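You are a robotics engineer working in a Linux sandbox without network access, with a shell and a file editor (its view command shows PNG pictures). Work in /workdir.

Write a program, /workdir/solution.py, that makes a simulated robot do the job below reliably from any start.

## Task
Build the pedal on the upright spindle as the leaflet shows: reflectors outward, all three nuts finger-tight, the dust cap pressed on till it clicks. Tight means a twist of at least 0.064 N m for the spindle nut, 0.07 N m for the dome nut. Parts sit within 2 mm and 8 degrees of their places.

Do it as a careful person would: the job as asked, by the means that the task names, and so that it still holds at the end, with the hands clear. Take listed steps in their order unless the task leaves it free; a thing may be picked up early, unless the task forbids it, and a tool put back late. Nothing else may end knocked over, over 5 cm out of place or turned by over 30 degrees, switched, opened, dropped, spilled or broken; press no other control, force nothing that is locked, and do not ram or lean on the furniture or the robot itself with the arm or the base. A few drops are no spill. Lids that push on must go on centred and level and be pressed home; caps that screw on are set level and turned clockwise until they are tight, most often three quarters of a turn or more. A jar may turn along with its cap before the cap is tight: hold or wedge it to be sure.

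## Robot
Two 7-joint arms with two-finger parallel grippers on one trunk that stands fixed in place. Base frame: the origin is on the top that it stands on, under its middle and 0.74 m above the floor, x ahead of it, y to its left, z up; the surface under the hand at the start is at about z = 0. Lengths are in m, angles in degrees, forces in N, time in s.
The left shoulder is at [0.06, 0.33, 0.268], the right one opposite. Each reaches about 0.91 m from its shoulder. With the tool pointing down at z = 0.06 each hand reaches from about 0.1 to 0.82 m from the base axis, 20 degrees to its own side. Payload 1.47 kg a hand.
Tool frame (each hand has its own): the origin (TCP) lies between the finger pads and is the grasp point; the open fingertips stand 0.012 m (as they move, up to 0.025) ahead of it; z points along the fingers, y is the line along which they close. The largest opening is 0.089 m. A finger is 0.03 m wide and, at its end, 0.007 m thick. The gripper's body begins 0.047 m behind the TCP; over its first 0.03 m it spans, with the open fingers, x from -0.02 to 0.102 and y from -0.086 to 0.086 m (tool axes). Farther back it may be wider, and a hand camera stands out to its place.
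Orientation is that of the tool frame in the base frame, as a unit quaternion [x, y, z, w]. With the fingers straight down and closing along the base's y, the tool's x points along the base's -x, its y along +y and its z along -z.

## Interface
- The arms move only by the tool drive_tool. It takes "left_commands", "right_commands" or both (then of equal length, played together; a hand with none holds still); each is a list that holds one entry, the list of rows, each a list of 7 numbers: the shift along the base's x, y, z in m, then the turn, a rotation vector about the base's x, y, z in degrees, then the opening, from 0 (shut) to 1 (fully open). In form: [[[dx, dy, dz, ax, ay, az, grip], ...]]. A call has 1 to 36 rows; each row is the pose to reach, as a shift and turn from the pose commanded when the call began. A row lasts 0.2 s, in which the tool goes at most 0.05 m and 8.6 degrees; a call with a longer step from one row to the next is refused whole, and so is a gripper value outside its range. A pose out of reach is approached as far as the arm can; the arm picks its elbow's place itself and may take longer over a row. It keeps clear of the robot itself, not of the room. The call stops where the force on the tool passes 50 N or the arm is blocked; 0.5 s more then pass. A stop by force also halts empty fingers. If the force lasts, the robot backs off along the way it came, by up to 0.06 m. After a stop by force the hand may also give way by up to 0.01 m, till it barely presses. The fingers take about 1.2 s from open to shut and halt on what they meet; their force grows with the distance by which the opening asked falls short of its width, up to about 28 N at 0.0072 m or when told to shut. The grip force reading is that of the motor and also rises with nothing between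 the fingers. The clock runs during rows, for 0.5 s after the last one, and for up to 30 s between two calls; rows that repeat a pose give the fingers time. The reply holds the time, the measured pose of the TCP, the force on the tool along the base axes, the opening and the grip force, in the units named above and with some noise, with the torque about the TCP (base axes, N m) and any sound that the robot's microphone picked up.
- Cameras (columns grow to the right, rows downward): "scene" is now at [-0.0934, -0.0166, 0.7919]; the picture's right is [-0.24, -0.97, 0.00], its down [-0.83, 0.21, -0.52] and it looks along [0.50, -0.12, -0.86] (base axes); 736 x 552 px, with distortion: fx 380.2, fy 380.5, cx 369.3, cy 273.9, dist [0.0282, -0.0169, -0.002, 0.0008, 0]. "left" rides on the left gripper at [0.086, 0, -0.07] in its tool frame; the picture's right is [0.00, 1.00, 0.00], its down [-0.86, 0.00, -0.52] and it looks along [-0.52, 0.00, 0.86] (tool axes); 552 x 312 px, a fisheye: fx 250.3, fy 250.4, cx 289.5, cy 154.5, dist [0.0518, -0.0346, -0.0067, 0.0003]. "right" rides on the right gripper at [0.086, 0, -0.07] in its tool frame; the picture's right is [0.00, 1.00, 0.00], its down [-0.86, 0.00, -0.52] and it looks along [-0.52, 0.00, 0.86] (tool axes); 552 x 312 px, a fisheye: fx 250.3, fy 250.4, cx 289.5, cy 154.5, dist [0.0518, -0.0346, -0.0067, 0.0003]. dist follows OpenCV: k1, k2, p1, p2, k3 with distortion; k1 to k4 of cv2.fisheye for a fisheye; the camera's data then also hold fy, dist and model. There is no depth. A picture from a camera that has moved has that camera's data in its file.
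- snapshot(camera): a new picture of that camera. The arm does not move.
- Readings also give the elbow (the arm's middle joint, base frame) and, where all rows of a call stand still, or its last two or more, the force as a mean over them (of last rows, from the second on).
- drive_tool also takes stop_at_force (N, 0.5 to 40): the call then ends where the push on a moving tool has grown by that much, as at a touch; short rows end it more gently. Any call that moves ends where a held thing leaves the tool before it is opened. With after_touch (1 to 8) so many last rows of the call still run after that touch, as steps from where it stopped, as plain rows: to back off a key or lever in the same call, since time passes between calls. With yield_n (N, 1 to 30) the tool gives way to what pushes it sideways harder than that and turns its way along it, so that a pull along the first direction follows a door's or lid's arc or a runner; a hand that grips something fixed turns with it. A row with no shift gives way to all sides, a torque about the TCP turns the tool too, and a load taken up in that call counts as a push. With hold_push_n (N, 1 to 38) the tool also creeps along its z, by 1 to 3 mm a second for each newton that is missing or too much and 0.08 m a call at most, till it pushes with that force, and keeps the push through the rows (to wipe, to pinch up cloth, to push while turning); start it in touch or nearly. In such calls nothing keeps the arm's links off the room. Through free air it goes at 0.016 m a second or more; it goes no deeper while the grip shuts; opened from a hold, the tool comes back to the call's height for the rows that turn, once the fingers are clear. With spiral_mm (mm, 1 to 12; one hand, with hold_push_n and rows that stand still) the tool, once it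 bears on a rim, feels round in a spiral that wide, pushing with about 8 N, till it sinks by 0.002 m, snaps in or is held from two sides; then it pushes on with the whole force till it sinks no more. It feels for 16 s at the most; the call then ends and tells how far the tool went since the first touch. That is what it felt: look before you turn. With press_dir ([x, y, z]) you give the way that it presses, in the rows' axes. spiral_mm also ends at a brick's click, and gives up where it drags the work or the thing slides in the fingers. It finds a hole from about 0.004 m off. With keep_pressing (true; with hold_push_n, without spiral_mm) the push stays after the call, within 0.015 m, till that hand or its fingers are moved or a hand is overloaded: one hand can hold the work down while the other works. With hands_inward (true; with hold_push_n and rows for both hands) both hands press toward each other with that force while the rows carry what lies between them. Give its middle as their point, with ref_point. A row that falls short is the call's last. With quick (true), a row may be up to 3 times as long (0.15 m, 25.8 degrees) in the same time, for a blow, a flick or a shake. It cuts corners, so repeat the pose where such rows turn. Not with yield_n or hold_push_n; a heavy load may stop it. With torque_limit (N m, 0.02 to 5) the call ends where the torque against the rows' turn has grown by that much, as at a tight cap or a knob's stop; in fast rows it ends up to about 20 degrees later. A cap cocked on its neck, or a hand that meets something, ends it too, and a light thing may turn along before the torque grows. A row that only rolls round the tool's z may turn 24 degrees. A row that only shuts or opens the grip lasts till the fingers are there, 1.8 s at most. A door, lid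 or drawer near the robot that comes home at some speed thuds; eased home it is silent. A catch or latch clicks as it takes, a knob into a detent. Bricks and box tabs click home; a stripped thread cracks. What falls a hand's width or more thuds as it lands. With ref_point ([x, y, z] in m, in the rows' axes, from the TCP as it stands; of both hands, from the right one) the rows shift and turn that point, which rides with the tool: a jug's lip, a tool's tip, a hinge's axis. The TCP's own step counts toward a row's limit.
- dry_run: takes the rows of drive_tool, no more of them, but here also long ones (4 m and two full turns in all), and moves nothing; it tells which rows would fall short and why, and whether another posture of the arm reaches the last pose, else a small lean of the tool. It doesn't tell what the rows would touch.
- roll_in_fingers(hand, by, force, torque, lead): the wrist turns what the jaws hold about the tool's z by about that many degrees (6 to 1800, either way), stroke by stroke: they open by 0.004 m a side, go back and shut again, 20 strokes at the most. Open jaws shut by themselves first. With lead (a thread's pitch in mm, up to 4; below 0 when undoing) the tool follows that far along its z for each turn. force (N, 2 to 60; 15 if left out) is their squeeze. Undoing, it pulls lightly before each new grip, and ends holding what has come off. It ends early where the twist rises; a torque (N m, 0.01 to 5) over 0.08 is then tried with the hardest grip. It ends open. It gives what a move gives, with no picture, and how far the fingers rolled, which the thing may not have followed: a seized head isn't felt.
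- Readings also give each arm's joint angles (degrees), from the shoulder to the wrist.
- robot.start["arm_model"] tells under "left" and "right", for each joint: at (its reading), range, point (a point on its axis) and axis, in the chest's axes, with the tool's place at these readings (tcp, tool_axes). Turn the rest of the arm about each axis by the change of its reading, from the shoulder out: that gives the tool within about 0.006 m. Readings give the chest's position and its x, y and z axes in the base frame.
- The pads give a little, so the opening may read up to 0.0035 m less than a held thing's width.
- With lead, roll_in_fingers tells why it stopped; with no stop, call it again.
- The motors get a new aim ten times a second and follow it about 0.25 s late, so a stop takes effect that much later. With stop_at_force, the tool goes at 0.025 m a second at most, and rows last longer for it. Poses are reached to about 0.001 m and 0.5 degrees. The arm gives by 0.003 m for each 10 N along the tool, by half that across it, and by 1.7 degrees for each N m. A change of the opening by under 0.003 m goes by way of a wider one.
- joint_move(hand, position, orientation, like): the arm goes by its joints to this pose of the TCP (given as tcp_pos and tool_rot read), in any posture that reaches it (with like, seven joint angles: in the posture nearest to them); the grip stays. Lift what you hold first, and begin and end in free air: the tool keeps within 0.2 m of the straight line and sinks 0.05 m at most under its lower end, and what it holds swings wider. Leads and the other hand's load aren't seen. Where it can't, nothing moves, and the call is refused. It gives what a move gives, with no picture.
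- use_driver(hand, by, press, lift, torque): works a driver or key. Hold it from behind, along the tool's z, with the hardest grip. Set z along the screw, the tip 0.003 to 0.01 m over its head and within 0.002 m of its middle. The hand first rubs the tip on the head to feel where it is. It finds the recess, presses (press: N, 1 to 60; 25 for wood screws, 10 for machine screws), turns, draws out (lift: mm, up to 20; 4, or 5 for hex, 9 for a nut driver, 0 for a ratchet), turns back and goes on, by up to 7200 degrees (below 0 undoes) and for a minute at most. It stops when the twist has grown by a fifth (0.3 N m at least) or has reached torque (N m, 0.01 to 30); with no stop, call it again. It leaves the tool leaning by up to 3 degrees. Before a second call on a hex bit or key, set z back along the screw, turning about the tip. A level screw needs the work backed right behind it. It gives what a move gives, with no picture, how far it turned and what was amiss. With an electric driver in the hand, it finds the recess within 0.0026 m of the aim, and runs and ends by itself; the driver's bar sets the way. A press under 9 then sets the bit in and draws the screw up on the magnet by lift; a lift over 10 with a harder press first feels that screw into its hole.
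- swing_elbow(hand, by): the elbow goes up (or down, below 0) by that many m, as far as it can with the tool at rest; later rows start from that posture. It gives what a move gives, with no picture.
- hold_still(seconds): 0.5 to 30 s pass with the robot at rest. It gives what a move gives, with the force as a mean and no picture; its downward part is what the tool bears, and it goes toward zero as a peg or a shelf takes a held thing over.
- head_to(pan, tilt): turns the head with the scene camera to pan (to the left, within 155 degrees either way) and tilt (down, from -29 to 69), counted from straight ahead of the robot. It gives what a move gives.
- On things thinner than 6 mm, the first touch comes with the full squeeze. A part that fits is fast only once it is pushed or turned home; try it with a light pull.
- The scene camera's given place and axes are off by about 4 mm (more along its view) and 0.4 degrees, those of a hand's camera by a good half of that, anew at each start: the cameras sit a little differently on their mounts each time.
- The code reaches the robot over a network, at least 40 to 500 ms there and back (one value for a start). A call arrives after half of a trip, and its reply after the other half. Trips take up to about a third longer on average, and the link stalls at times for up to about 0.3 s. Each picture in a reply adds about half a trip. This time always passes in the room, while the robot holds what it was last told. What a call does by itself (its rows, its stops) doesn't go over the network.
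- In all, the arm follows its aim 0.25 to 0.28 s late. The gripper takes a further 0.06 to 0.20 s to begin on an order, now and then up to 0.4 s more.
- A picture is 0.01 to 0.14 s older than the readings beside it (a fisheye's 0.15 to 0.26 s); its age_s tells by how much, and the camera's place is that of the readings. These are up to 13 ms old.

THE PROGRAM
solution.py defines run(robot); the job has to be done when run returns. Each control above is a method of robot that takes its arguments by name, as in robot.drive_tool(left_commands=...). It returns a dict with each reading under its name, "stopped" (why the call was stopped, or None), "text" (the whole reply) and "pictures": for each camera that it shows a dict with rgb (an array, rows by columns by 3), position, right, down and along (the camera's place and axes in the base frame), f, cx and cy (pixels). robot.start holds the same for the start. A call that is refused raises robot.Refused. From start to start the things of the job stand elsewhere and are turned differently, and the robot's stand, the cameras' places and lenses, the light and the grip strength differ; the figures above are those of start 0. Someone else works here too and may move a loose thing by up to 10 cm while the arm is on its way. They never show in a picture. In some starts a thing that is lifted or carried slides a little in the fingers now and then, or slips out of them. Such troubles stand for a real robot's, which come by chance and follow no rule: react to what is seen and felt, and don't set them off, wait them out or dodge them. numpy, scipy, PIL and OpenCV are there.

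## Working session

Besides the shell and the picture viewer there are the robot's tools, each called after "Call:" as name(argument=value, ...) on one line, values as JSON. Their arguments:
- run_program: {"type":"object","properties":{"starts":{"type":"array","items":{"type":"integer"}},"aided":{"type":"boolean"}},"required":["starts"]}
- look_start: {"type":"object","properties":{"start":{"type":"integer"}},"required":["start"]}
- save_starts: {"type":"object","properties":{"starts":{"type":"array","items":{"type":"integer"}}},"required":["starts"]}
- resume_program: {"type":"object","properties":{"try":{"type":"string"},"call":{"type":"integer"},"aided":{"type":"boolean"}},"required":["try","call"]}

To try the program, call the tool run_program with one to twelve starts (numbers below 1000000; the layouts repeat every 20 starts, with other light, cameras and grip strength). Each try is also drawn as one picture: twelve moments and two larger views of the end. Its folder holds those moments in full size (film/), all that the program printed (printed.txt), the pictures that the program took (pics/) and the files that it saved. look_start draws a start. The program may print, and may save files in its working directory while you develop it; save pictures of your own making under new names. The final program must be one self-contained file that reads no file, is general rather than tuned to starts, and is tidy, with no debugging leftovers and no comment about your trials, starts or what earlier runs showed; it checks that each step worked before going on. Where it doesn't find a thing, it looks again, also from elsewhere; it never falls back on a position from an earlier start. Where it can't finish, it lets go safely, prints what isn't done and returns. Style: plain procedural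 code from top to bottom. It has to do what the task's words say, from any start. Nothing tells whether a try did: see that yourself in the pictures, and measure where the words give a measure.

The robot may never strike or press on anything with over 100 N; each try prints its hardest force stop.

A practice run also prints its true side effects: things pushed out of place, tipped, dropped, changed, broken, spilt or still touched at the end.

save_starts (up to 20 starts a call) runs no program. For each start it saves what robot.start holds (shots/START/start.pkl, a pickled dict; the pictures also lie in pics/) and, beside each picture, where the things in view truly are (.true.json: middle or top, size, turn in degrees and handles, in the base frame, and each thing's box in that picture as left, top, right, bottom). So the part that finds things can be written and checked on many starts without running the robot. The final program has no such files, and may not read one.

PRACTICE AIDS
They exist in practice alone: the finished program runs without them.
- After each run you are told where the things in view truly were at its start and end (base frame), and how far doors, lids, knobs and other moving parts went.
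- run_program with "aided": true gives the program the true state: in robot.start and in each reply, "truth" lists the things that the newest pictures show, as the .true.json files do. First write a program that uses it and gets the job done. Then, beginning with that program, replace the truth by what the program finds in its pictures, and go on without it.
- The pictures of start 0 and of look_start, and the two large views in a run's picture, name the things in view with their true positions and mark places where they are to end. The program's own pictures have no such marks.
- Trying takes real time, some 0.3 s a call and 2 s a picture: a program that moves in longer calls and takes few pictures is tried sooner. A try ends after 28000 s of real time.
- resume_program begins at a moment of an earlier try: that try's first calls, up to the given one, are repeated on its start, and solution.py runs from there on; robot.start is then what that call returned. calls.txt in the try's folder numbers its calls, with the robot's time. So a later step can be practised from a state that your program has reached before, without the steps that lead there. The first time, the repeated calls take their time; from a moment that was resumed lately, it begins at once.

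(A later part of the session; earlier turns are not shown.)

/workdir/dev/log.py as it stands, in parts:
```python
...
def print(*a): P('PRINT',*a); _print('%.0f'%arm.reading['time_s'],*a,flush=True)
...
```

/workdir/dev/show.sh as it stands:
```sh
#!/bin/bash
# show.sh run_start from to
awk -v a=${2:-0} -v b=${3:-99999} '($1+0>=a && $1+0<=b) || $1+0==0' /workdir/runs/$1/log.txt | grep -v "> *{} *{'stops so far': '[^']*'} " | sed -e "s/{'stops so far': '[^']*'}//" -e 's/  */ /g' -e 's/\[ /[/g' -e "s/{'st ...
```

Call:
run_program(starts=[8,13,15,1,2,3,4,5,6,7,9,10], aided=true)

```text
start 8: the program ran to its end; ended at 633 s after 432 calls; force stops 0; side effects: none; picture: runs/039_start8/film.png
truly, at the start (base frame, m): large bearing middle [0.312, 0.047, 0.025], turned -91.0 degrees; pedal barrel middle [0.473, -0.026, 0.052], turned 59.0 degrees; small bearing middle [0.311, -0.021, 0.025], turned -91.0 degrees; brass washer middle [0.372, 0.045, 0.023], turned -91.0 degrees; pedal end plate middle [0.317, -0.257, 0.019], turned -108.0 degrees; rubber tread middle [0.426, -0.136, 0.031], turned 162.0 degrees; amber reflector middle [0.359, -0.304, 0.041], turned -18.0 degrees; rubber tread middle [0.488, -0.291, 0.012], turned -8.0 degrees; amber reflector middle [0.379, -0.243, 0.041], turned -18.0 degrees; spindle nut middle [0.371, -0.023, 0.025], turned -91.0 degrees; dust cap middle [0.241, -0.128, 0.01], turned 140.0 degrees; dome nut middle [0.186, -0.092, 0.007], turned 100.0 degrees; dome nut middle [0.487, -0.201, 0.007], turned 167.0 degrees; spoke guard middle [0.451, 0.16, 0.077], turned -90.0 degrees; peg board middle [0.348, -0.267, 0.012], turned -108.0 degrees; shiny twenty-eight-tooth sprocket middle [0.403, 0.16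, 0.065], turned -90.0 degrees
truly, at the end (base frame, m): large bearing middle [0.348, -0.13, 0.039], turned -105.0 degrees; pedal barrel middle [0.461, -0.073, 0.018], turned 44.0 degrees; small bearing middle [0.311, -0.021, 0.025], turned -91.0 degrees; brass washer middle [0.372, 0.045, 0.023], turned -91.0 degrees; pedal end plate middle [0.317, -0.257, 0.019], turned -108.0 degrees; rubber tread middle [0.426, -0.136, 0.031], turned 162.0 degrees; amber reflector middle [0.359, -0.304, 0.041], turned -18.0 degrees; rubber tread middle [0.488, -0.291, 0.012], turned -8.0 degrees; amber reflector middle [0.379, -0.243, 0.041], turned -18.0 degrees; spindle nut middle [0.371, -0.023, 0.025], turned -91.0 degrees; dust cap middle [0.241, -0.128, 0.01], turned 140.0 degrees; dome nut middle [0.186, -0.092, 0.007], turned 100.0 degrees; dome nut middle [0.487, -0.201, 0.007], turned 167.0 degrees; peg board middle [0.348, -0.267, 0.012], turned -108.0 degrees; peg board middle [0.383, 0.011, 0.019], turned -91.0 degrees; leaflet middle [0.62, -0.122, 0.133], turned -90.0 degrees
246 Trying again: the barrel slipped out of the fingers.
559 Trying again: no barrel was found.
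625 STEP FAILED barrel no barrel was found [([0.461, -0.073, 0.018], 44.0, 100)]
625 Not done: barrel, small bearing, washer, spindle nut, tread, tread, reflector, reflector, end plate, dome nut, dome nut, dust cap, because no barrel was found.
633 END real 957 cpu 169

start 13: the program ran to its end; ended at 2616 s after 1715 calls; force stops 0; side effects: pedal dome is still touched; picture: runs/039_start13/film.png
truly, at the start (base frame, m): large bearing middle [0.195, 0.05, 0.025], turned -91.0 degrees; pedal barrel middle [0.031, -0.155, 0.042], turned -51.0 degrees; small bearing middle [0.194, -0.018, 0.025], turned -91.0 degrees; brass washer middle [0.255, 0.048, 0.023], turned -91.0 degrees; pedal end plate middle [0.224, -0.301, 0.019], turned -93.0 degrees; rubber tread middle [0.406, -0.377, 0.031], turned 30.0 degrees; amber reflector middle [0.277, -0.335, 0.041], turned -3.0 degrees; rubber tread middle [0.363, -0.179, 0.031], turned 64.0 degrees; amber reflector middle [0.28, -0.271, 0.041], turned -3.0 degrees; spindle nut middle [0.254, -0.02, 0.025], turned -91.0 degrees; dust cap middle [0.309, -0.165, 0.01], turned -128.0 degrees; dome nut middle [0.324, -0.096, 0.007], turned 60.0 degrees; dome nut middle [0.324, -0.256, 0.017], turned 119.0 degrees; leaflet middle [0.505, -0.108, 0.133], turned -91.0 degrees; spoke guard middle [0.351, 0.16, 0.077], turned -90.0 degrees; shiny twenty-eight-tooth sprocket middle [0.303, 0.16, 0.065], turned -90.0 degrees
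truly, at the end (base frame, m): large bearing middle [0.248, -0.13, 0.039], turned -117.0 degrees; pedal barrel middle [0.249, -0.131, 0.079], turned -105.0 degrees; small bearing middle [0.248, -0.13, 0.119], turned -118.0 degrees; brass washer middle [0.248, -0.13, 0.122], turned -116.0 degrees; pedal end plate middle [0.249, -0.131, 0.109], turned -105.0 degrees; rubber tread middle [0.256, -0.103, 0.077], turned 77.0 degrees; amber reflector middle [0.258, -0.095, 0.076], turned 77.0 degrees; rubber tread middle [0.241, -0.159, 0.077], turned -105.0 degrees; amber reflector middle [0.239, -0.167, 0.077], turned 75.0 degrees; spindle nut middle [0.248, -0.13, 0.126], turned -105.0 degrees; dust cap middle [0.309, -0.174, 0.01], turned -133.0 degrees; dome nut middle [0.241, -0.159, 0.117], turned 170.0 degrees; dome nut middle [0.257, -0.103, 0.117], turned 146.0 degrees; peg board middle [0.255, -0.302, 0.012], turned -93.0 degrees; peg board middle [0.266, 0.014, 0.019], turned -91.0 degrees; leaflet middle [0.505, -0.108, 0.133], turned -91.0 degrees
675 Trying again: the tread slipped out of the fingers.
1088 Trying again: the tread slipped out of the fingers.
2174 Trying again: the dome nut is not where it was.
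2256 Trying again: the dome nut is not where it was.
2286 Trying again: the dome nut is not where it was.
2322 Trying again: the dome nut is not where it was.
2616 dle, offset)
    ~~~~~~~~~~~~~~~~^^^^^^^^^^^^^^^^^^^^^^^^^^^^^^^^
  File "solution.py", line 2209, in tighten_dome_nut
    drive(poses, [16] * (len(poses) - 1) + [0])
    ~~~~~^^^^^^^^^^^^^^^^^^^^^^^^^^^^^^^^^^^^^^
  File "solution.py", line 2411, in drive
    r=_drive2(poses,openings,**k)
  File "solution.py", line 2389, in drive
    was=arm.opening; r=_drive(poses,openings,**k)
                       ~~~~~~^^^^^^^^^^^^^^^^^^^^
  File "solution.py", line 180, in drive
    arm.reading = ask("drive_tool", right_commands=[rows], **options)
                  ~~~^^^^^^^^^^^^^^^^^^^^^^^^^^^^^^^^^^^^^^^^^^^^^^^^
  File "solution.py", line 106, in ask
    reply = getattr(arm.robot, control)(**arguments)
  File "solution.py", line 2347, in f
    if time.time()-D.t0>D.cap: raise SystemError('dev time cap')
                               ^^^^^^^^^^^^^^^^^^^^^^^^^^^^^^^^^
SystemError: dev time cap

2616 END real 2303 cpu 91

start 15: the program ran to its end; ended at 2193 s after 1284 calls; force stops 0; side effects: none; picture: runs/039_start15/film.png
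truly, at the start (base frame, m): large bearing middle [0.286, 0.109, 0.025], turned -90.0 degrees; pedal barrel middle [0.45, -0.059, 0.042], turned 79.0 degrees; small bearing middle [0.286, 0.041, 0.025], turned -90.0 degrees; brass washer middle [0.346, 0.109, 0.023], turned -90.0 degrees; pedal end plate middle [0.227, -0.254, 0.019], turned -70.0 degrees; rubber tread middle [0.42, -0.263, 0.031], turned 137.0 degrees; amber reflector middle [0.289, -0.266, 0.041], turned 20.0 degrees; rubber tread middle [0.41, -0.355, 0.031], turned 154.0 degrees; amber reflector middle [0.267, -0.206, 0.041], turned 20.0 degrees; spindle nut middle [0.346, 0.041, 0.025], turned -90.0 degrees; dust cap middle [0.157, 0.031, 0.01], turned 78.0 degrees; dome nut middle [0.374, -0.028, 0.006], turned -4.0 degrees; spoke guard middle [0.451, 0.21, 0.077], turned -90.0 degrees; shiny twenty-eight-tooth sprocket middle [0.403, 0.21, 0.065], turned -90.0 degrees; shiny twenty-tooth sprocket middle [0.306, 0.21, 0.049], turned -90.0 degrees; shiny sixteen-tooth sprocket middle [0.354, 0.21, 0.041], turned -90.0 degrees
truly, at the end (base frame, m): large bearing middle [0.348, -0.08, 0.039], turned -100.0 degrees; pedal barrel middle [0.348, -0.08, 0.078], turned 90.0 degrees; small bearing middle [0.348, -0.08, 0.118], turned -100.0 degrees; brass washer middle [0.348, -0.08, 0.122], turned -85.0 degrees; pedal end plate middle [0.348, -0.08, 0.109], turned -90.0 degrees; rubber tread middle [0.348, -0.051, 0.077], turned 89.0 degrees; amber reflector middle [0.349, -0.117, 0.076], turned 91.0 degrees; rubber tread middle [0.348, -0.109, 0.077], turned -89.0 degrees; amber reflector middle [0.348, -0.043, 0.076], turned 89.0 degrees; spindle nut middle [0.348, -0.08, 0.126], turned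 -105.0 degrees; dust cap middle [0.348, -0.08, 0.127], turned 57.0 degrees; dome nut middle [0.348, -0.051, 0.117], turned -76.0 degrees; dome nut middle [0.348, -0.109, 0.117], turned -135.0 degrees; peg board middle [0.358, 0.075, 0.019], turned -90.0 degrees; axle end cap middle [0.253, 0.42, 0.01], turned -90.0 degrees; sprocket spacer middle [0.257, 0.332, 0.027], turned -90.0 degrees
2187 The pedal is built.
2192 END real 1952 cpu 64

start 1: the program did not end by itself; ended at 694 s after 630 calls; force stops 0; side effects: none; picture: runs/039_start1/film.png
truly, at the start (base frame, m): large bearing middle [0.328, 0.098, 0.025], turned -92.0 degrees; pedal barrel middle [0.245, -0.034, 0.042], turned 74.0 degrees; small bearing middle [0.325, 0.03, 0.025], turned -92.0 degrees; brass washer middle [0.388, 0.095, 0.023], turned -92.0 degrees; pedal end plate middle [0.379, -0.254, 0.019], turned -91.0 degrees; rubber tread middle [0.261, -0.206, 0.031], turned -145.0 degrees; amber reflector middle [0.432, -0.286, 0.041], turned -1.0 degrees; rubber tread middle [0.246, -0.15, 0.031], turned 2.0 degrees; amber reflector middle [0.433, -0.222, 0.041], turned -1.0 degrees; spindle nut middle [0.385, 0.028, 0.025], turned -92.0 degrees; dust cap middle [0.269, -0.269, 0.01], turned -115.0 degrees; dome nut middle [0.175, -0.353, 0.007], turned -26.0 degrees; dome nut middle [0.485, -0.165, 0.007], turned 5.0 degrees; spoke guard middle [0.451, 0.21, 0.077], turned -90.0 degrees; shiny twenty-eight-tooth sprocket middle [0.403, 0.21, 0.065], turned -90.0 degrees; shiny sixteen-tooth sprocket middle [0.354, 0.21, 0.041], turned -90.0 degrees
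truly, at the end (base frame, m): large bearing middle [0.348, -0.08, 0.039], turned -79.0 degrees; pedal barrel middle [0.349, -0.079, 0.078], turned 90.0 degrees; small bearing middle [0.348, -0.08, 0.118], turned 79.0 degrees; brass washer middle [0.375, 0.011, 0.011], turned -83.0 degrees; pedal end plate middle [0.379, -0.254, 0.019], turned -91.0 degrees; rubber tread middle [0.261, -0.206, 0.031], turned -145.0 degrees; amber reflector middle [0.432, -0.286, 0.041], turned -1.0 degrees; rubber tread middle [0.246, -0.15, 0.031], turned 2.0 degrees; amber reflector middle [0.433, -0.222, 0.041], turned -1.0 degrees; spindle nut middle [0.385, 0.028, 0.025], turned -92.0 degrees; dust cap middle [0.269, -0.269, 0.01], turned -115.0 degrees; dome nut middle [0.175, -0.353, 0.007], turned -26.0 degrees; dome nut middle [0.485, -0.165, 0.007], turned 5.0 degrees; white seal middle [0.184, -0.455, 0.019], turned -90.0 degrees; leaflet middle [0.447, -0.61, 0.133], turned -90.0 degrees; lamp base middle [0.168, -0.61, 0.009], turned -90.0 degrees
132 Trying again: dropped large bearing.
400 Trying again: dropped small bearing.
627 Trying again: dropped washer.

start 2: the program ran to its end; ended at 1525 s after 957 calls; force stops 0; side effects: none; picture: runs/039_start2/film.png
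truly, at the start (base frame, m): large bearing middle [0.233, -0.06, 0.025], turned -84.0 degrees; pedal barrel middle [0.427, -0.255, 0.042], turned 81.0 degrees; small bearing middle [0.24, -0.128, 0.025], turned -84.0 degrees; brass washer middle [0.293, -0.054, 0.023], turned -84.0 degrees; pedal end plate middle [0.274, -0.386, 0.019], turned -90.0 degrees; rubber tread middle [0.128, -0.441, 0.031], turned 73.0 degrees; amber reflector middle [0.328, -0.418, 0.041], turned 0.0 degrees; rubber tread middle [0.365, -0.266, 0.031], turned -23.0 degrees; amber reflector middle [0.328, -0.354, 0.041], turned 0.0 degrees; spindle nut middle [0.3, -0.122, 0.025], turned -84.0 degrees; dust cap middle [0.125, -0.077, 0.01], turned -81.0 degrees; dome nut middle [0.19, -0.275, 0.007], turned -63.0 degrees; dome nut middle [0.304, -0.263, 0.013], turned 100.0 degrees; spoke guard middle [0.401, 0.06, 0.077], turned -90.0 degrees; shiny twenty-eight-tooth sprocket middle [0.353, 0.06, 0.065], turned -90.0 degrees; peg board middle [0.306, -0.386, 0.012], turned -90.0 degrees
truly, at the end (base frame, m): large bearing middle [0.298, -0.23, 0.039], turned -57.0 degrees; pedal barrel middle [0.298, -0.23, 0.078], turned 89.0 degrees; small bearing middle [0.298, -0.23, 0.118], turned -121.0 degrees; pedal end plate middle [0.274, -0.386, 0.019], turned -90.0 degrees; rubber tread middle [0.128, -0.441, 0.031], turned 73.0 degrees; amber reflector middle [0.328, -0.418, 0.041], turned 0.0 degrees; rubber tread middle [0.365, -0.266, 0.031], turned -23.0 degrees; amber reflector middle [0.328, -0.354, 0.041], turned 0.0 degrees; spindle nut middle [0.298, -0.23, 0.126], turned 150.0 degrees; dust cap middle [0.125, -0.077, 0.01], turned -81.0 degrees; dome nut middle [0.19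, -0.275, 0.007], turned -63.0 degrees; dome nut middle [0.479, -0.437, 0.007], turned 29.0 degrees; peg board middle [0.308, -0.087, 0.019], turned -84.0 degrees; peg board middle [0.306, -0.386, 0.012], turned -90.0 degrees; peg board middle [0.303, 0.438, 0.015], turned -90.0 degrees; leaflet middle [0.568, -0.15, 0.133], turned -92.0 degrees
220 Trying again: dropped large bearing.
549 Trying again: dropped small bearing.
901 Trying again: dropped washer.
1106 Trying again: dropped spindle nut.
1520 The pedal is built.
1525 END real 1258 cpu 61

start 3: the program ran to its end; ended at 2088 s after 1445 calls; force stops 0; side effects: none; picture: runs/039_start3/film.png
truly, at the start (base frame, m): large bearing middle [0.308, -0.002, 0.025], turned -91.0 degrees; pedal barrel middle [0.286, -0.145, 0.043], turned 6.0 degrees; small bearing middle [0.307, -0.07, 0.025], turned -91.0 degrees; brass washer middle [0.368, -0.004, 0.023], turned -91.0 degrees; pedal end plate middle [0.347, -0.322, 0.019], turned -105.0 degrees; rubber tread middle [0.464, -0.168, 0.031], turned 4.0 degrees; amber reflector middle [0.39, -0.367, 0.041], turned -15.0 degrees; rubber tread middle [0.177, -0.11, 0.031], turned 180.0 degrees; amber reflector middle [0.407, -0.305, 0.041], turned -15.0 degrees; spindle nut middle [0.367, -0.072, 0.025], turned -91.0 degrees; dust cap middle [0.088, -0.081, 0.01], turned -144.0 degrees; dome nut middle [0.435, -0.131, 0.007], turned 126.0 degrees; dome nut middle [0.393, -0.397, 0.017], turned -141.0 degrees; spoke guard middle [0.451, 0.11, 0.077], turned -90.0 degrees; shiny twenty-eight-tooth sprocket middle [0.403, 0.11, 0.065], turned -90.0 degrees; shiny sixteen-tooth sprocket middle [0.354, 0.11, 0.041], turned -90.0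 degrees
truly, at the end (base frame, m): large bearing middle [0.348, -0.18, 0.039], turned -123.0 degrees; pedal barrel middle [0.349, -0.18, 0.078], turned -90.0 degrees; small bearing middle [0.348, -0.18, 0.118], turned 32.0 degrees; brass washer middle [0.348, -0.18, 0.122], turned -110.0 degrees; pedal end plate middle [0.347, -0.322, 0.019], turned -105.0 degrees; rubber tread middle [0.464, -0.168, 0.031], turned 4.0 degrees; amber reflector middle [0.39, -0.367, 0.041], turned -15.0 degrees; rubber tread middle [0.177, -0.11, 0.031], turned 180.0 degrees; amber reflector middle [0.407, -0.305, 0.041], turned -15.0 degrees; spindle nut middle [0.348, -0.18, 0.126], turned 105.0 degrees; dust cap middle [0.088, -0.081, 0.01], turned -144.0 degrees; dome nut middle [0.435, -0.131, 0.007], turned 126.0 degrees; dome nut middle [0.393, -0.397, 0.017], turned -141.0 degrees; peg board middle [0.376, -0.037, 0.019], turned -92.0 degrees; peg board middle [0.377, -0.331, 0.012], turned -105.0 degrees; leaflet middle [0.617, -0.203, 0.133], turned -87.0 degrees
221 Trying again: dropped large bearing.
578 Trying again: dropped small bearing.
1252 Trying again: the small bearing slipped out of the fingers.
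1512 Trying again: dropped washer.
1772 Trying again: dropped spindle nut.
2083 The pedal is built.
2088 END real 1585 cpu 96

start 4: the program ran to its end; ended at 546 s after 408 calls; force stops 0; side effects: none; picture: runs/039_start4/film.png
truly, at the start (base frame, m): large bearing middle [0.286, 0.009, 0.025], turned -90.0 degrees; pedal barrel middle [0.421, -0.196, 0.042], turned -92.0 degrees; small bearing middle [0.286, -0.059, 0.025], turned -90.0 degrees; brass washer middle [0.346, 0.009, 0.023], turned -90.0 degrees; pedal end plate middle [0.228, -0.341, 0.019], turned -86.0 degrees; rubber tread middle [0.471, -0.416, 0.031], turned 33.0 degrees; amber reflector middle [0.284, -0.369, 0.041], turned 4.0 degrees; rubber tread middle [0.252, -0.18, 0.031], turned -49.0 degrees; amber reflector middle [0.28, -0.305, 0.041], turned 4.0 degrees; spindle nut middle [0.346, -0.059, 0.025], turned -90.0 degrees; dust cap middle [0.173, -0.103, 0.01], turned 151.0 degrees; dome nut middle [0.319, -0.123, 0.007], turned 27.0 degrees; dome nut middle [0.185, -0.175, 0.007], turned 55.0 degrees; peg board middle [0.26, -0.339, 0.012], turned -86.0 degrees; shiny twenty-eight-tooth sprocket middle [0.403, 0.11, 0.065], turned -90.0 degrees; spoke guard middle [0.451, 0.11, 0.077], turned -90.0 degrees
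truly, at the end (base frame, m): large bearing middle [0.348, -0.18, 0.039], turned -103.0 degrees; pedal barrel middle [0.49, -0.21, 0.036], turned -115.0 degrees; small bearing middle [0.286, -0.059, 0.025], turned -90.0 degrees; pedal end plate middle [0.228, -0.341, 0.019], turned -86.0 degrees; rubber tread middle [0.471, -0.416, 0.031], turned 33.0 degrees; amber reflector middle [0.284, -0.369, 0.041], turned 4.0 degrees; rubber tread middle [0.252, -0.18, 0.031], turned -49.0 degrees; amber reflector middle [0.28, -0.305, 0.041], turned 4.0 degrees; spindle nut middle [0.346, -0.059, 0.025], turned -90.0 degrees; dust cap middle [0.173, -0.103, 0.01], turned 151.0 degrees; dome nut middle [0.319, -0.123, 0.007], turned 27.0 degrees; dome nut middle [0.185, -0.175, 0.007], turned 55.0 degrees; leaflet middle [0.596, -0.171, 0.133], turned -92.0 degrees; peg board middle [0.358, -0.025, 0.019], turned -90.0 degrees; lockring middle [0.253, 0.4, 0.007], turned -90.0 degrees; peg board middle [0.26, -0.339, 0.012], turned -86.0 degrees
206 Trying again: dropped barrel.
479 Trying again: no barrel was found.
539 STEP FAILED barrel no barrel was found [([0.49, -0.21, 0.036], -115.0, 53)]
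539 Not done: barrel, small bearing, tread, tread, reflector, reflector, because no barrel was found.
546 END real 963 cpu 195

start 5: the program ran to its end; ended at 2845 s after 2171 calls; force stops 0; side effects: none; picture: runs/039_start5/film.png
truly, at the start (base frame, m): large bearing middle [0.186, 0.059, 0.025], turned -90.0 degrees; pedal barrel middle [0.344, -0.137, 0.042], turned 133.0 degrees; small bearing middle [0.186, -0.009, 0.025], turned -90.0 degrees; brass washer middle [0.246, 0.059, 0.023], turned -90.0 degrees; pedal end plate middle [0.226, -0.285, 0.019], turned -90.0 degrees; rubber tread middle [0.162, -0.409, 0.031], turned 107.0 degrees; amber reflector middle [0.28, -0.317, 0.041], turned 0.0 degrees; rubber tread middle [0.308, -0.29, 0.041], turned -1.0 degrees; amber reflector middle [0.28, -0.253, 0.041], turned 0.0 degrees; spindle nut middle [0.246, -0.009, 0.025], turned -90.0 degrees; dust cap middle [0.017, -0.208, 0.01], turned 56.0 degrees; dome nut middle [0.142, -0.083, 0.007], turned 137.0 degrees; dome nut middle [0.319, -0.381, 0.007], turned 25.0 degrees; spoke guard middle [0.351, 0.16, 0.077], turned -90.0 degrees; leaflet middle [0.528, -0.097, 0.133], turned -91.0 degrees; shiny twenty-eight-tooth sprocket middle [0.303, 0.16, 0.065], turned -90.0 degrees
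truly, at the end (base frame, m): large bearing middle [0.248, -0.13, 0.039], turned -103.0 degrees; pedal barrel middle [0.248, -0.129, 0.078], turned 86.0 degrees; small bearing middle [0.248, -0.13, 0.118], turned -124.0 degrees; brass washer middle [0.246, 0.059, 0.023], turned -90.0 degrees; pedal end plate middle [0.224, -0.285, 0.019], turned -89.0 degrees; rubber tread middle [0.25, -0.101, 0.077], turned 86.0 degrees; amber reflector middle [0.251, -0.092, 0.076], turned 86.0 degrees; rubber tread middle [0.246, -0.158, 0.077], turned -92.0 degrees; amber reflector middle [0.249, -0.183, 0.029], turned 74.0 degrees; spindle nut middle [0.246, -0.009, 0.025], turned -90.0 degrees; dust cap middle [0.017, -0.208, 0.01], turned 56.0 degrees; dome nut middle [0.142, -0.083, 0.007], turned 137.0 degrees; dome nut middle [0.319, -0.381, 0.007], turned 25.0 degrees; peg board middle [0.257, -0.285, 0.012], turned -90.0 degrees; peg board middle [0.253, 0.538, 0.015], turned -90.0 degrees; peg board middle [0.258, 0.025, 0.019], turned -90.0 degrees
202 Trying again: dropped barrel.
560 Trying again: dropped tread.
978 Trying again: dropped reflector.
2411 Trying again: the reflector sticks on its way down.
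2826 Trying again: the reflector doesn't go down to its seat.
2838 STEP FAILED reflector the reflector could not be fitted [([0.251, -0.092, 0.076], 86.0, 0), ([0.249, -0.183, 0.029], 74.0, 24)]
2841 The pedal is built.
2845 END real 2256 cpu 144

start 6: the program ran to its end; ended at 1482 s after 1144 calls; force stops 0; side effects: none; picture: runs/039_start6/film.png
truly, at the start (base frame, m): large bearing middle [0.232, 0.041, 0.025], turned -90.0 degrees; pedal barrel middle [0.111, -0.152, 0.042], turned 142.0 degrees; small bearing middle [0.232, -0.027, 0.025], turned -90.0 degrees; brass washer middle [0.292, 0.041, 0.023], turned -90.0 degrees; pedal end plate middle [0.292, -0.27, 0.019], turned -92.0 degrees; rubber tread middle [0.224, -0.315, 0.041], turned -1.0 degrees; amber reflector middle [0.345, -0.304, 0.041], turned -2.0 degrees; rubber tread middle [0.217, -0.072, 0.012], turned 74.0 degrees; amber reflector middle [0.348, -0.24, 0.041], turned -2.0 degrees; spindle nut middle [0.292, -0.027, 0.025], turned -90.0 degrees; dust cap middle [0.389, -0.127, 0.01], turned 59.0 degrees; dome nut middle [0.195, -0.19, 0.007], turned -66.0 degrees; dome nut middle [0.193, -0.242, 0.007], turned -45.0 degrees; spoke guard middle [0.401, 0.16, 0.077], turned -90.0 degrees; shiny twenty-eight-tooth sprocket middle [0.353, 0.16, 0.065], turned -90.0 degrees; shiny twenty-tooth sprocket middle [0.256, 0.16, 0.049], turned -90.0 degrees
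truly, at the end (base frame, m): large bearing middle [0.298, -0.13, 0.039], turned -102.0 degrees; pedal barrel middle [0.298, -0.131, 0.078], turned 89.0 degrees; small bearing middle [0.298, -0.13, 0.118], turned -102.0 degrees; brass washer middle [0.292, 0.041, 0.023], turned -90.0 degrees; pedal end plate middle [0.292, -0.27, 0.019], turned -92.0 degrees; rubber tread middle [0.299, -0.102, 0.077], turned 90.0 degrees; amber reflector middle [0.299, -0.093, 0.076], turned 90.0 degrees; rubber tread middle [0.298, -0.16, 0.077], turned -92.0 degrees; amber reflector middle [0.309, -0.192, 0.002], turned -79.0 degrees; spindle nut middle [0.292, -0.027, 0.025], turned -90.0 degrees; dust cap middle [0.389, -0.127, 0.01], turned 59.0 degrees; dome nut middle [0.195, -0.19, 0.007], turned -66.0 degrees; dome nut middle [0.193, -0.242, 0.007], turned -45.0 degrees; peg board middle [0.324, -0.272, 0.012], turned -92.0 degrees; leaflet middle [0.552, -0.183, 0.133], turned -87.0 degrees; lockring middle [0.203, 0.45, 0.007], turned -90.0 degrees
212 Trying again: dropped barrel.
569 Trying again: dropped tread.
1002 Trying again: dropped reflector.
1219 Trying again: the hand can't get at the reflector.
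1259 Trying again: the hand can't get at the reflector.
1300 Trying again: the hand can't get at the reflector.
1345 Trying again: the hand can't get at the reflector.
1388 Trying again: the hand can't get at the reflector.
1428 Trying again: the hand can't get at the reflector.
1468 Trying again: the hand can't get at the reflector.
1473 STEP FAILED reflector the reflector could not be fitted [([0.299, -0.093, 0.076], 90.0, 0), ([0.309, -0.192, 0.002], -79.0, 90)]
1476 The pedal is built.
1482 END real 1319 cpu 97

start 7: the program ran to its end; ended at 1294 s after 1025 calls; force stops 0; side effects: none; picture: runs/039_start7/film.png
truly, at the start (base frame, m): large bearing middle [0.237, 0.024, 0.025], turned -85.0 degrees; pedal barrel middle [0.113, -0.132, 0.042], turned 2.0 degrees; small bearing middle [0.243, -0.044, 0.025], turned -85.0 degrees; brass washer middle [0.297, 0.028, 0.023], turned -85.0 degrees; pedal end plate middle [0.226, -0.303, 0.019], turned -83.0 degrees; rubber tread middle [0.204, -0.421, 0.012], turned -157.0 degrees; amber reflector middle [0.283, -0.329, 0.041], turned 7.0 degrees; rubber tread middle [0.404, -0.28, 0.031], turned -59.0 degrees; amber reflector middle [0.276, -0.265, 0.041], turned 7.0 degrees; spindle nut middle [0.302, -0.039, 0.025], turned -85.0 degrees; dust cap middle [0.403, -0.197, 0.01], turned -25.0 degrees; dome nut middle [0.223, -0.175, 0.007], turned 36.0 degrees; dome nut middle [0.472, -0.385, 0.007], turned 134.0 degrees; leaflet middle [0.568, -0.117, 0.133], turned -93.0 degrees; spoke guard middle [0.401, 0.16, 0.077], turned -90.0 degrees; shiny twenty-eight-tooth sprocket middle [0.353, 0.16, 0.065], turned -90.0 degrees
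truly, at the end (base frame, m): large bearing middle [0.298, -0.13, 0.039], turned -93.0 degrees; pedal barrel middle [0.298, -0.13, 0.078], turned -91.0 degrees; small bearing middle [0.298, -0.13, 0.118], turned -102.0 degrees; brass washer middle [0.297, 0.028, 0.023], turned -85.0 degrees; pedal end plate middle [0.277, -0.287, 0.02], turned -25.0 degrees; rubber tread middle [0.299, -0.101, 0.077], turned 90.0 degrees; amber reflector middle [0.283, -0.329, 0.041], turned 7.0 degrees; rubber tread middle [0.298, -0.16, 0.077], turned -92.0 degrees; amber reflector middle [0.277, -0.264, 0.041], turned 7.0 degrees; spindle nut middle [0.302, -0.039, 0.025], turned -85.0 degrees; dust cap middle [0.403, -0.197, 0.01], turned -25.0 degrees; dome nut middle [0.223, -0.175, 0.007], turned 36.0 degrees; dome nut middle [0.472, -0.385, 0.007], turned 134.0 degrees; peg board middle [0.312, -0.005, 0.019], turned -85.0 degrees; leaflet middle [0.568, -0.117, 0.133], turned -93.0 degrees; peg board middle [0.258, -0.3, 0.012], turned -83.0 degrees
676 Trying again: dropped end plate.
876 Trying again: the hand can't get at the end plate.
947 Trying again: the hand can't get at the end plate.
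1238 Trying again: no end plate was found.
1287 STEP FAILED end plate no end plate was found [([0.277, -0.287, 0.02], -25.0, 38)]
1287 Not done: end plate, dome nut, dome nut, dust cap, because no end plate was found.
1294 END real 1285 cpu 118

start 9: the program ran to its end; ended at 3077 s after 1823 calls; force stops 0; side effects: pedal cap is still touched; picture: runs/039_start9/film.png
truly, at the start (base frame, m): large bearing middle [0.194, -0.222, 0.025], turned -86.0 degrees; pedal barrel middle [0.147, -0.467, 0.042], turned -56.0 degrees; small bearing middle [0.199, -0.29, 0.025], turned -86.0 degrees; brass washer middle [0.254, -0.218, 0.023], turned -86.0 degrees; pedal end plate middle [0.326, -0.535, 0.019], turned -90.0 degrees; rubber tread middle [0.272, -0.634, 0.031], turned 12.0 degrees; amber reflector middle [0.38, -0.567, 0.041], turned 0.0 degrees; rubber tread middle [0.159, -0.588, 0.031], turned 168.0 degrees; amber reflector middle [0.38, -0.503, 0.041], turned 0.0 degrees; spindle nut middle [0.258, -0.286, 0.025], turned -86.0 degrees; dust cap middle [0.283, -0.375, 0.01], turned -54.0 degrees; dome nut middle [0.428, -0.556, 0.017], turned 59.0 degrees; dome nut middle [0.281, -0.581, 0.017], turned -146.0 degrees; spoke guard middle [0.451, -0.09, 0.077], turned -90.0 degrees; shiny twenty-eight-tooth sprocket middle [0.403, -0.09, 0.065], turned -90.0 degrees; sprocket spacer middle [0.449, 0.032, 0.027], turned -90.0 degrees
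truly, at the end (base frame, m): large bearing middle [0.348, -0.379, 0.039], turned -148.0 degrees; pedal barrel middle [0.348, -0.38, 0.078], turned -88.0 degrees; small bearing middle [0.348, -0.379, 0.118], turned -99.0 degrees; brass washer middle [0.254, -0.218, 0.023], turned -86.0 degrees; pedal end plate middle [0.348, -0.38, 0.109], turned -89.0 degrees; rubber tread middle [0.348, -0.409, 0.077], turned -89.0 degrees; amber reflector middle [0.38, -0.567, 0.041], turned 0.0 degrees; rubber tread middle [0.347, -0.35, 0.077], turned 91.0 degrees; amber reflector middle [0.38, -0.503, 0.041], turned 0.0 degrees; spindle nut middle [0.258, -0.286, 0.025], turned -86.0 degrees; dust cap middle [0.346, -0.382, 0.141], turned -36.0 degrees; dome nut middle [0.349, -0.409, 0.117], turned -15.0 degrees; dome nut middle [0.347, -0.351, 0.117], turned -131.0 degrees; peg board middle [0.268, -0.251, 0.019], turned -86.0 degrees; peg board middle [0.358, -0.535, 0.012], turned -90.0 degrees; leaflet middle [0.596, -0.424, 0.133], turned -94.0 degrees
689 Trying again: dropped end plate.
986 Trying again: dropped dome nut.
1460 Trying again: the dome nut slipped out of the fingers.
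1728 Trying again: dropped dome nut.
2247 Trying again: dropped dust cap.
2913 Trying again: the dust cap sticks on its way down.
3076 ution.py", line 1938, in slide_down
    middle = middle + 0.1 * side_force()
                            ~~~~~~~~~~^^
  File "solution.py", line 1922, in side_force
    drive([arm.aim] * 3)
    ~~~~~^^^^^^^^^^^^^^^
  File "solution.py", line 2411, in drive
    r=_drive2(poses,openings,**k)
  File "solution.py", line 2389, in drive
    was=arm.opening; r=_drive(poses,openings,**k)
                       ~~~~~~^^^^^^^^^^^^^^^^^^^^
  File "solution.py", line 180, in drive
    arm.reading = ask("drive_tool", right_commands=[rows], **options)
                  ~~~^^^^^^^^^^^^^^^^^^^^^^^^^^^^^^^^^^^^^^^^^^^^^^^^
  File "solution.py", line 106, in ask
    reply = getattr(arm.robot, control)(**arguments)
  File "solution.py", line 2347, in f
    if time.time()-D.t0>D.cap: raise SystemError('dev time cap')
                               ^^^^^^^^^^^^^^^^^^^^^^^^^^^^^^^^^
SystemError: dev time cap

3076 END real 2300 cpu 93

start 10: the program ran to its end; ended at 2200 s after 1443 calls; force stops 0; side effects: none; picture: runs/039_start10/film.png
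truly, at the start (base frame, m): large bearing middle [0.095, 0.058, 0.025], turned -80.0 degrees; pedal barrel middle [0.339, 0.019, 0.042], turned 35.0 degrees; small bearing middle [0.108, -0.009, 0.025], turned -80.0 degrees; brass washer middle [0.154, 0.069, 0.023], turned -80.0 degrees; pedal end plate middle [0.221, -0.277, 0.019], turned -91.0 degrees; rubber tread middle [0.386, -0.08, 0.031], turned -107.0 degrees; amber reflector middle [0.274, -0.31, 0.041], turned -1.0 degrees; rubber tread middle [0.073, -0.189, 0.031], turned 9.0 degrees; amber reflector middle [0.275, -0.246, 0.041], turned -1.0 degrees; spindle nut middle [0.167, 0.002, 0.025], turned -80.0 degrees; dust cap middle [0.333, -0.09, 0.01], turned -53.0 degrees; dome nut middle [0.147, -0.099, 0.007], turned 155.0 degrees; dome nut middle [0.392, -0.128, 0.007], turned -121.0 degrees; spoke guard middle [0.351, 0.21, 0.077], turned -90.0 degrees; shiny twenty-eight-tooth sprocket middle [0.303, 0.21, 0.065], turned -90.0 degrees; leaflet middle [0.53, -0.056, 0.133], turned -92.0 degrees
truly, at the end (base frame, m): large bearing middle [0.248, -0.08, 0.039], turned -112.0 degrees; pedal barrel middle [0.249, -0.08, 0.078], turned 90.0 degrees; small bearing middle [0.248, -0.08, 0.118], turned 169.0 degrees; brass washer middle [0.154, 0.069, 0.023], turned -80.0 degrees; pedal end plate middle [0.248, -0.079, 0.109], turned -90.0 degrees; rubber tread middle [0.249, -0.05, 0.077], turned 90.0 degrees; amber reflector middle [0.274, -0.31, 0.041], turned -1.0 degrees; rubber tread middle [0.248, -0.108, 0.077], turned -90.0 degrees; amber reflector middle [0.275, -0.246, 0.041], turned -1.0 degrees; spindle nut middle [0.167, 0.003, 0.025], turned -80.0 degrees; dust cap middle [0.248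, -0.08, 0.127], turned -80.0 degrees; dome nut middle [0.249, -0.051, 0.117], turned -15.0 degrees; dome nut middle [0.248, -0.109, 0.117], turned 106.0 degrees; peg board middle [0.172, 0.038, 0.019], turned -80.0 degrees; sprocket spacer middle [0.221, 0.332, 0.027], turned -90.0 degrees; sprocket spacer middle [0.285, 0.332, 0.027], turned -90.0 degrees
676 Trying again: dropped end plate.
1137 Trying again: dropped dome nut.
1583 Trying again: dropped dome nut.
2030 Trying again: dropped dust cap.
2195 The pedal is built.
2199 END real 1868 cpu 90
```

```bash
cd /workdir; cat runs/039_start1/printed.txt | tail; tail -5 runs/039_start1/log.txt | cut -c1-250; tail -4 runs/039_start1/calls.txt; ls runs/039_start1 | tail -3; du -sh runs/039_start1 runs/039_start5; df -h /workdir | tail -1
```

```text
132 Trying again: dropped large bearing.
400 Trying again: dropped small bearing.
627 Trying again: dropped washer.
 627.0   INJECT washer at [348.  -79.4 173.6]
 627.0   TROUBLE dropped washer
 627.0  PRINT Trying again: dropped washer.
 627.0  free_hand
 628.9  take_stock
627 691.9 s drive_tool
628 693.4 s drive_tool
629 694.2 s drive_tool
630 694.2 s snapshot
view113.pkl
view114.pkl
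view115.pkl
97M	runs/039_start1
281M	runs/039_start5
/dev/vda        252G   11G   71G  13% /
```

```bash
cd /workdir; dev/show.sh 039_start8 225 640 200 | head -30; cat dev/lib.py; cat dev/t60.py; cat dev/pv.py
```

```text
 239.6 shut gap 20.8 z 85.4 28.2
 242.9 held view 34 0.60 d [0. 0.1 0. ] rot [-0. 0. -0.] foot [471.8 -26.2 28.6] tb [0.3 0.2 -0.3] yaw 59.0 tilt 0
 242.9 picked gap 20.8 lean [0. 0.] foot [471.8 -26.2 28.6] tb [0.3 0.2 -0.3] yaw 59.0 tilt 0
 245.6 > {} row 7 (right hand): the held thing left the tool; the commanded pose is now the measured o z 228.2 side [-73.9 -63.3] F [0.7, 0.4, 0.5] T [0.03, 0.03, 0.01] gap 0.1 foot [398. -89.1 152.8]
 245.6 TROUBLE the barrel slipped out of the fingers
 245.6 PRINT Trying again: the barrel slipped out of the fingers.
 245.6 free_hand
 247.9 take_stock
 321.8 mount [-0.6 1.3 -2.3] offset [-0.4 -0.5 -0.2] stand [347.9 -130.1 0. ] yaw 0.0 leaflets 3 real 276 cpu 52
 321.8 end plate 317 -257 1.07 ; tread 426 -135 1.04 ; tread 488 -291 1.04 L; dust cap 241 -127 1.01 ; reflector 378 -243 1.12 ; reflector 358 -304 0.99 ; small bearing 310 -21 1.18 ; washer 371 45 1.
 321.8 TRUTH [(array([461., -73., 18.]), 44.0, 100)]
 369.5 close barrel views 50 n 0 NOT THERE [460. -72.7 18.2] yaw 44 L tilt 16 match 0.64 tb [1. -0.3 -0.2] yaw 44.0 tilt 100
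 380.9 seat view 53 barrel ABSENT pedal 74.8 [-1.7 -1.8] match 0.02 tone 1.96 raised 1.4 turned 0.4 off [-0.9 -0.1] tb [114.7 59.5 -61.1] yaw 44.0 tilt 100
 397.0 seat view 55 barrel ABSENT pedal 3.1 [-1.7 -1.2] match 0.01 tone 1.96 raised 9.5 turned -1.6 off [0.3 0.3] tb [114.5 57.9 -69.3] yaw 44.0 tilt 100
 397.0 fit_barrel
 397.0 search
 397.0 take_stock
 478.6 mount [-0.6 1.3 -2.3] offset [-0.4 -0.5 -0.2] stand [347.9 -130.1 0. ] yaw 0.0 leaflets 3 real 837 cpu 141
 478.6 end plate 317 -257 1.07 ; tread 426 -135 1.04 ; tread 488 -291 1.04 L; dust cap 241 -127 1.01 ; reflector 378 -243 1.12 ; reflector 358 -304 0.99 ; small bearing 310 -21 1.18 ; washer 371 45 1.
 478.6 TRUTH [(array([461., -73., 18.]), 44.0, 100)]
 558.9 TROUBLE no barrel was found
 558.9 PRINT Trying again: no barrel was found.
 558.9 free_hand
 604.5 seat view 84 barrel ABSENT pedal 15.3 [0.5 -0.6] match 0.06 tone 1.96 raised -1.0 turned 1.0 off [-0.1 -0.4] tb [112.9 57.9 -58.8] yaw 44.0 tilt 100
 625.1 seat view 86 barrel ABSENT pedal 91.4 [0.5 -1.3] match 0.03 tone 1.96 raised 10.7 turned -0.0 off [-0.1 -0. ] tb [112.5 58.3 -70.5] yaw 44.0 tilt 100
 625.1 PRINT STEP FAILED barrel no barrel was found [([0.461, -0.073, 0.018], 44.0, 100)]
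 625.1 PRINT Not done: barrel, small bearing, washer, spindle nut, tread, tread, reflector, reflector, end plate, dome nut, dome nut, dust cap, because no barrel was found.
 625.1 free_hand
 633.4 PRINT END real 957 cpu 169
import glob,pickle,sys,os,time
from PIL import Image
from scipy.optimize import least_squares
exec(''.join(open(f).read() for f in sorted(glob.glob('/workdir/src/*.py'))))
def save(name,im,sc=1):
    im=np.clip(im,0,255).astype('uint8')
    if sc!=1: im=cv2.resize(im,None,fx=sc,fy=sc,interpolation=cv2.INTER_CUBIC if sc>1 else cv2.INTER_AREA)
    Image.fromarray(im).save('/workdir/pics/'+name+'.png')
def tile(ims,cols):
    ims=[np.repeat(i[...,None],3,2) if i.ndim==2 else i for i in ims]
    h=max(i.shape[0] for i in ims);w=max(i.shape[1] for i in ims)
    ims=[np.pad(i,((0,h-i.shape[0]+2),(0,w-i.shape[1]+2),(0,0))) for i in ims]
    while len(ims)%cols: ims.append(ims[0]*0)
    return np.vstack([np.hstack(ims[i:i+cols]) for i in range(0,len(ims),cols)])
import json
def dataset(s,n=None):
    d=pickle.load(open(glob.glob(f'/workdir/runs/01[56]_start{s}/survey.pkl')[0],'rb'))
    camera.table_colour=None; camera.mount=np.eye(4); camera.offset=np.zeros(3)
    if 'arm' in globals(): arm.base=np.array([60.,-330,0])
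    V=[make_view(*o) for o in d['pics'][:n]]
    learn_table_colour(V[:15])
    for v in V[15:]: develop(v)
    T={}
    for c in('scene','left','right'):
        for t in json.load(open(f'/workdir/shots/{s}/pics/000_{c}.true.json'))['things']: T[(t['name'],tuple(np.round(t['centre'],2)))]=t
    for t in d['truth']: T[(t['name'],tuple(np.round(t['centre'],2)))]=t
    return V,list(T.values())
def overlay(v,things,centre,w=60,px=300,blockers=()):
    """upright crop round centre (w mm wide) with the shapes' edges"""
    c=eye(v); d=np.array(centre,float)-c; D=np.linalg.norm(d); d/=D
    r=np.cross(d,[0,0,1]); r/=np.linalg.norm(r); u=np.cross(r,d)
    s=np.linspace(-w/2,w/2,px)
    im=sample(v.rgb,project(v,np.array(centre)+s[None,:,None]*r-s[:,None,None]*u),cv2.INTER_CUBIC)
    im=np.ascontiguousarray(((im.clip(0,255)/255.)**0.7*255).astype('uint8'))
    for shape,pose in things:
        n,_,_,o=seen_edges(v,shape,pose,blockers)
        q=apply(pose,shape.edges[n,0])-c; q=q*(D/(q@d))[:,None]
        for a,b,oo in zip((q@r/w+.5)*(px-1),(.5-q@u/w)*(px-1),o): cv2.circle(im,(int(a*16),int(b*16)),13,(255,0,0) if oo else (0,255,0),-1,cv2.LINE_AA,4)
    return im.astype(float)
def rv(P): return Rotation.from_matrix(P[:3,:3]).as_rotvec(degrees=True)
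def subshape(shape,test):
    return SimpleNamespace(edges=shape.edges[test(*shape.edges[:,0].T)],solids=shape.solids)
def dims(V,shape,P,test,c=(0,0,0),iso=False,usez=True,reaches=(2.5,2,1.5,1.2),blockers=()):
    sub=subshape(shape,test); out=[0]
    ext=np.ptp(sub.edges[:,0],axis=0)
    def placed(a,b,z):
        if iso: b=a*ext[1]/ext[0]
        out[0]=(ext[0]+a,ext[1]+b,z*usez)
        return P@shift(*c)@shift(z=z*usez)@np.diag([1+a/ext[0],1+b/ext[1],1,1])@shift(*-np.array(c))
    fit(V,sub,placed,[9,9,9],reaches,blockers); return out[0]
def mkpart(d):
    k=KINDS[d['kind']]; return SimpleNamespace(**{'match':1,**d,'kind':k,'rest':k.rests[d['rest']]})
def loadview(run,n):
    d=pickle.load(open(glob.glob(f'/workdir/runs/{run}/view{n:03d}.pkl')[0],'rb'))
    camera.mount,camera.table_colour,arm.level=d['mount'],d['table'],d['level']; camera.offset=d.get('offset',np.zeros(3))+UP*d['level']; arm.base=np.array([60.,-330,0])
    room.stand,room.pedal,room.leaflets=d['stand'],d['pedal'],d['leaflets']
    room.parts=[mkpart(p) for p in d['parts']]; room.built=[mkpart(p) for p in d['built']]; arm.held=mkpart(d['held']) if d['held'] else None
    v=make_view(d['pic'],d['tool'],d['gap']); v.d=d
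    return v
np.set_printoptions(linewidth=220,suppress=True,precision=2)
def loadstate(run,n):
    global proven_route
    v=loadview(run,n); arm.aim=v.tool; arm.opening=v.opening
    f=[f for f in sorted(glob.glob(f'/workdir/runs/{run}/maps*.pkl')) if int(f[-7:-4])<=n][-1]
    room.boards,room.clutter=pickle.load(open(f,'rb'))
    room.holders=[]
    for peg,p in v.d.get('holders',[]):
        own=[q for q in room.parts if np.linalg.norm(q.pose[:2,3]-p[:2,3])<3]
        room.holders.append((holder_shape(peg,p),p,own[0] if own else 0))
    arm.reading={'right_tcp_pos':v.tool[:3,3]/1000,'right_tool_rot':Rotation.from_matrix(v.tool[:3,:3]).as_quat(),'right_joint angles':[0]*7,'right_opening':v.opening/1000}
    proven_route=lambda *a:True
    return v
def nearpart(x,y): return min(room.parts,key=lambda p:np.linalg.norm(middle_of(p)[:2]-(x,y)))
def showmaps(p,r=60):
    m=obstacles(p); c=cells(middle_of(p)); sl=np.s_[c[0]-r:c[0]+r,c[1]-r:c[1]+r]
    return [cv2.resize(np.sqrt(h[sl][::-1,::-1])*22,(360,360),interpolation=0) for h in (m[0][0],m[1][0])]
def loadlayout(s):
    global proven_route
    d=pickle.load(open(f'/workdir/data/state{s}.pkl','rb'))
    room.parts=[mkpart(p) for p in d['parts']]; room.built=[]; room.boards,room.clutter=d['boards'],d['clutter']; room.stand=room.pedal=d['stand']; room.leaflets=d['leaflets']
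    room.holders=[]; arm.base=np.array([60.,-330,0]); arm.held=None
    for peg,p in d['holders']:
        own=[q for q in room.parts if np.linalg.norm(q.pose[:2,3]-p[:2,3])<3]
        room.holders.append((holder_shape(peg,p),p,own[0] if own else 0))
    T=hand_pose([350,-300,300],0); arm.aim=T; arm.opening=89
    arm.reading={'right_tcp_pos':T[:3,3]/1000,'right_tool_rot':Rotation.from_matrix(T[:3,:3]).as_quat(),'right_joint angles':[0,0,0,0,0,0,-175+wrap(bearing(T[:3,3]-arm.base))*0],'right_opening':0.089}
    proven_route=lambda *a:True

def holder_shape(peg,p):
    if isinstance(peg,str): return HOLDERS.get(peg,PEG)
    return PEG if peg else HOLDERS['reflector']
exec(open('/workdir/dev/lib.py').read())
TN={'end plate':'pedal end plate','barrel':'pedal barrel','tread':'rubber tread','reflector':'amber reflector','washer':'brass washer'}
def stocks(run):
    ns=[int(f[-7:-4]) for f in sorted(glob.glob(f'/workdir/runs/{run}/view*.pkl'))[:200] if 'take_stock' in pickle.load(open(f,'rb'))['stack']]
    return [n for n in ns if n-1 not in ns]
for a in sys.argv[1:]:
    run,*n=a.split(':')
    for n in map(int,n or stocks(run)[:3]):
        try: loadstate(run,n)
        except Exception as e: print('nostate',e); loadview(run,n); room.holders=[]
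        d=pickle.load(open(f'/workdir/runs/{run}/view{n:03d}.pkl','rb'))
        def mk(j):
            e=pickle.load(open(f'/workdir/runs/{run}/view{j:03d}.pkl','rb')); v=make_view(e['pic'],e['tool'],e['gap']); v.d=e; return v
        room.first_views=[mk(j) for j in range(15)]; V=[mk(j) for j in range(n,n+15)]
        T={(t['name'],tuple(t['centre'])):t for v in V for t in v.d['truth']}.values()
        views_from_above=lambda p:V; set_opening=lambda o:0; map_clutter=lambda v:0; room.mistakes=[]
        if run.startswith('030'): room.built=[]
        old=list(room.parts); t0=time.process_time(); take_stock(); line=''
        for p in room.parts:
            if any(p is q for q in old): continue
            m=middle_of(p); ts=[t for t in T if t['name']==TN.get(p.kind.name,p.kind.name)]
            t=min(ts,key=lambda t:np.linalg.norm(m-np.array(t['centre'])*1000)) if ts else None
            line+=' | %s r%d %.2f d%s'%(p.kind.name,[r is p.rest for r in p.kind.rests].index(True),p.match,'%d t%d'%(np.linalg.norm(m-np.array(t['centre'])*1000),t['tilt']) if t else '?')
        print(run,n,'%.0fs'%(time.process_time()-t0),line,'MISSING',[k.name for k in KINDS.values() if count_missing(k)],flush=True)
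exec(open('/workdir/dev/lib.py').read())
ims=[]
for a in sys.argv[2:]:
    r,n=a.split(':'); d=pickle.load(open(f'/workdir/runs/{r}/view{int(n):03d}.pkl','rb')); ims.append(d['pic']['rgb'].astype(float))
save('pv',tile(ims,int(sys.argv[1])))
```

```bash
cd /workdir; export OMP_NUM_THREADS=1 OPENBLAS_NUM_THREADS=1; free -m; cat /sys/fs/cgroup/memory.max /sys/fs/cgroup/memory.peak /sys/fs/cgroup/memory.events /sys/fs/cgroup/cpu.max 2>&1; python3 - <<'E'
import sys,resource
sys.argv=['x','039_start1:101']
exec(open('/workdir/dev/t60.py').read())
print(resource.getrusage(resource.RUSAGE_SELF).ru_maxrss/1024,'MB')
E
```

```text
               total        used        free      shared  buff/cache   available
Mem:            3984         366        3618          13         243        3618
Swap:              0           0           0
cat: /sys/fs/cgroup/memory.max: No such file or directory
cat: /sys/fs/cgroup/memory.peak: No such file or directory
cat: /sys/fs/cgroup/memory.events: No such file or directory
cat: /sys/fs/cgroup/cpu.max: No such file or directory
039_start1 101 1s  | washer r0 1.06 d1 t0 MISSING []
470.0078125 MB
```

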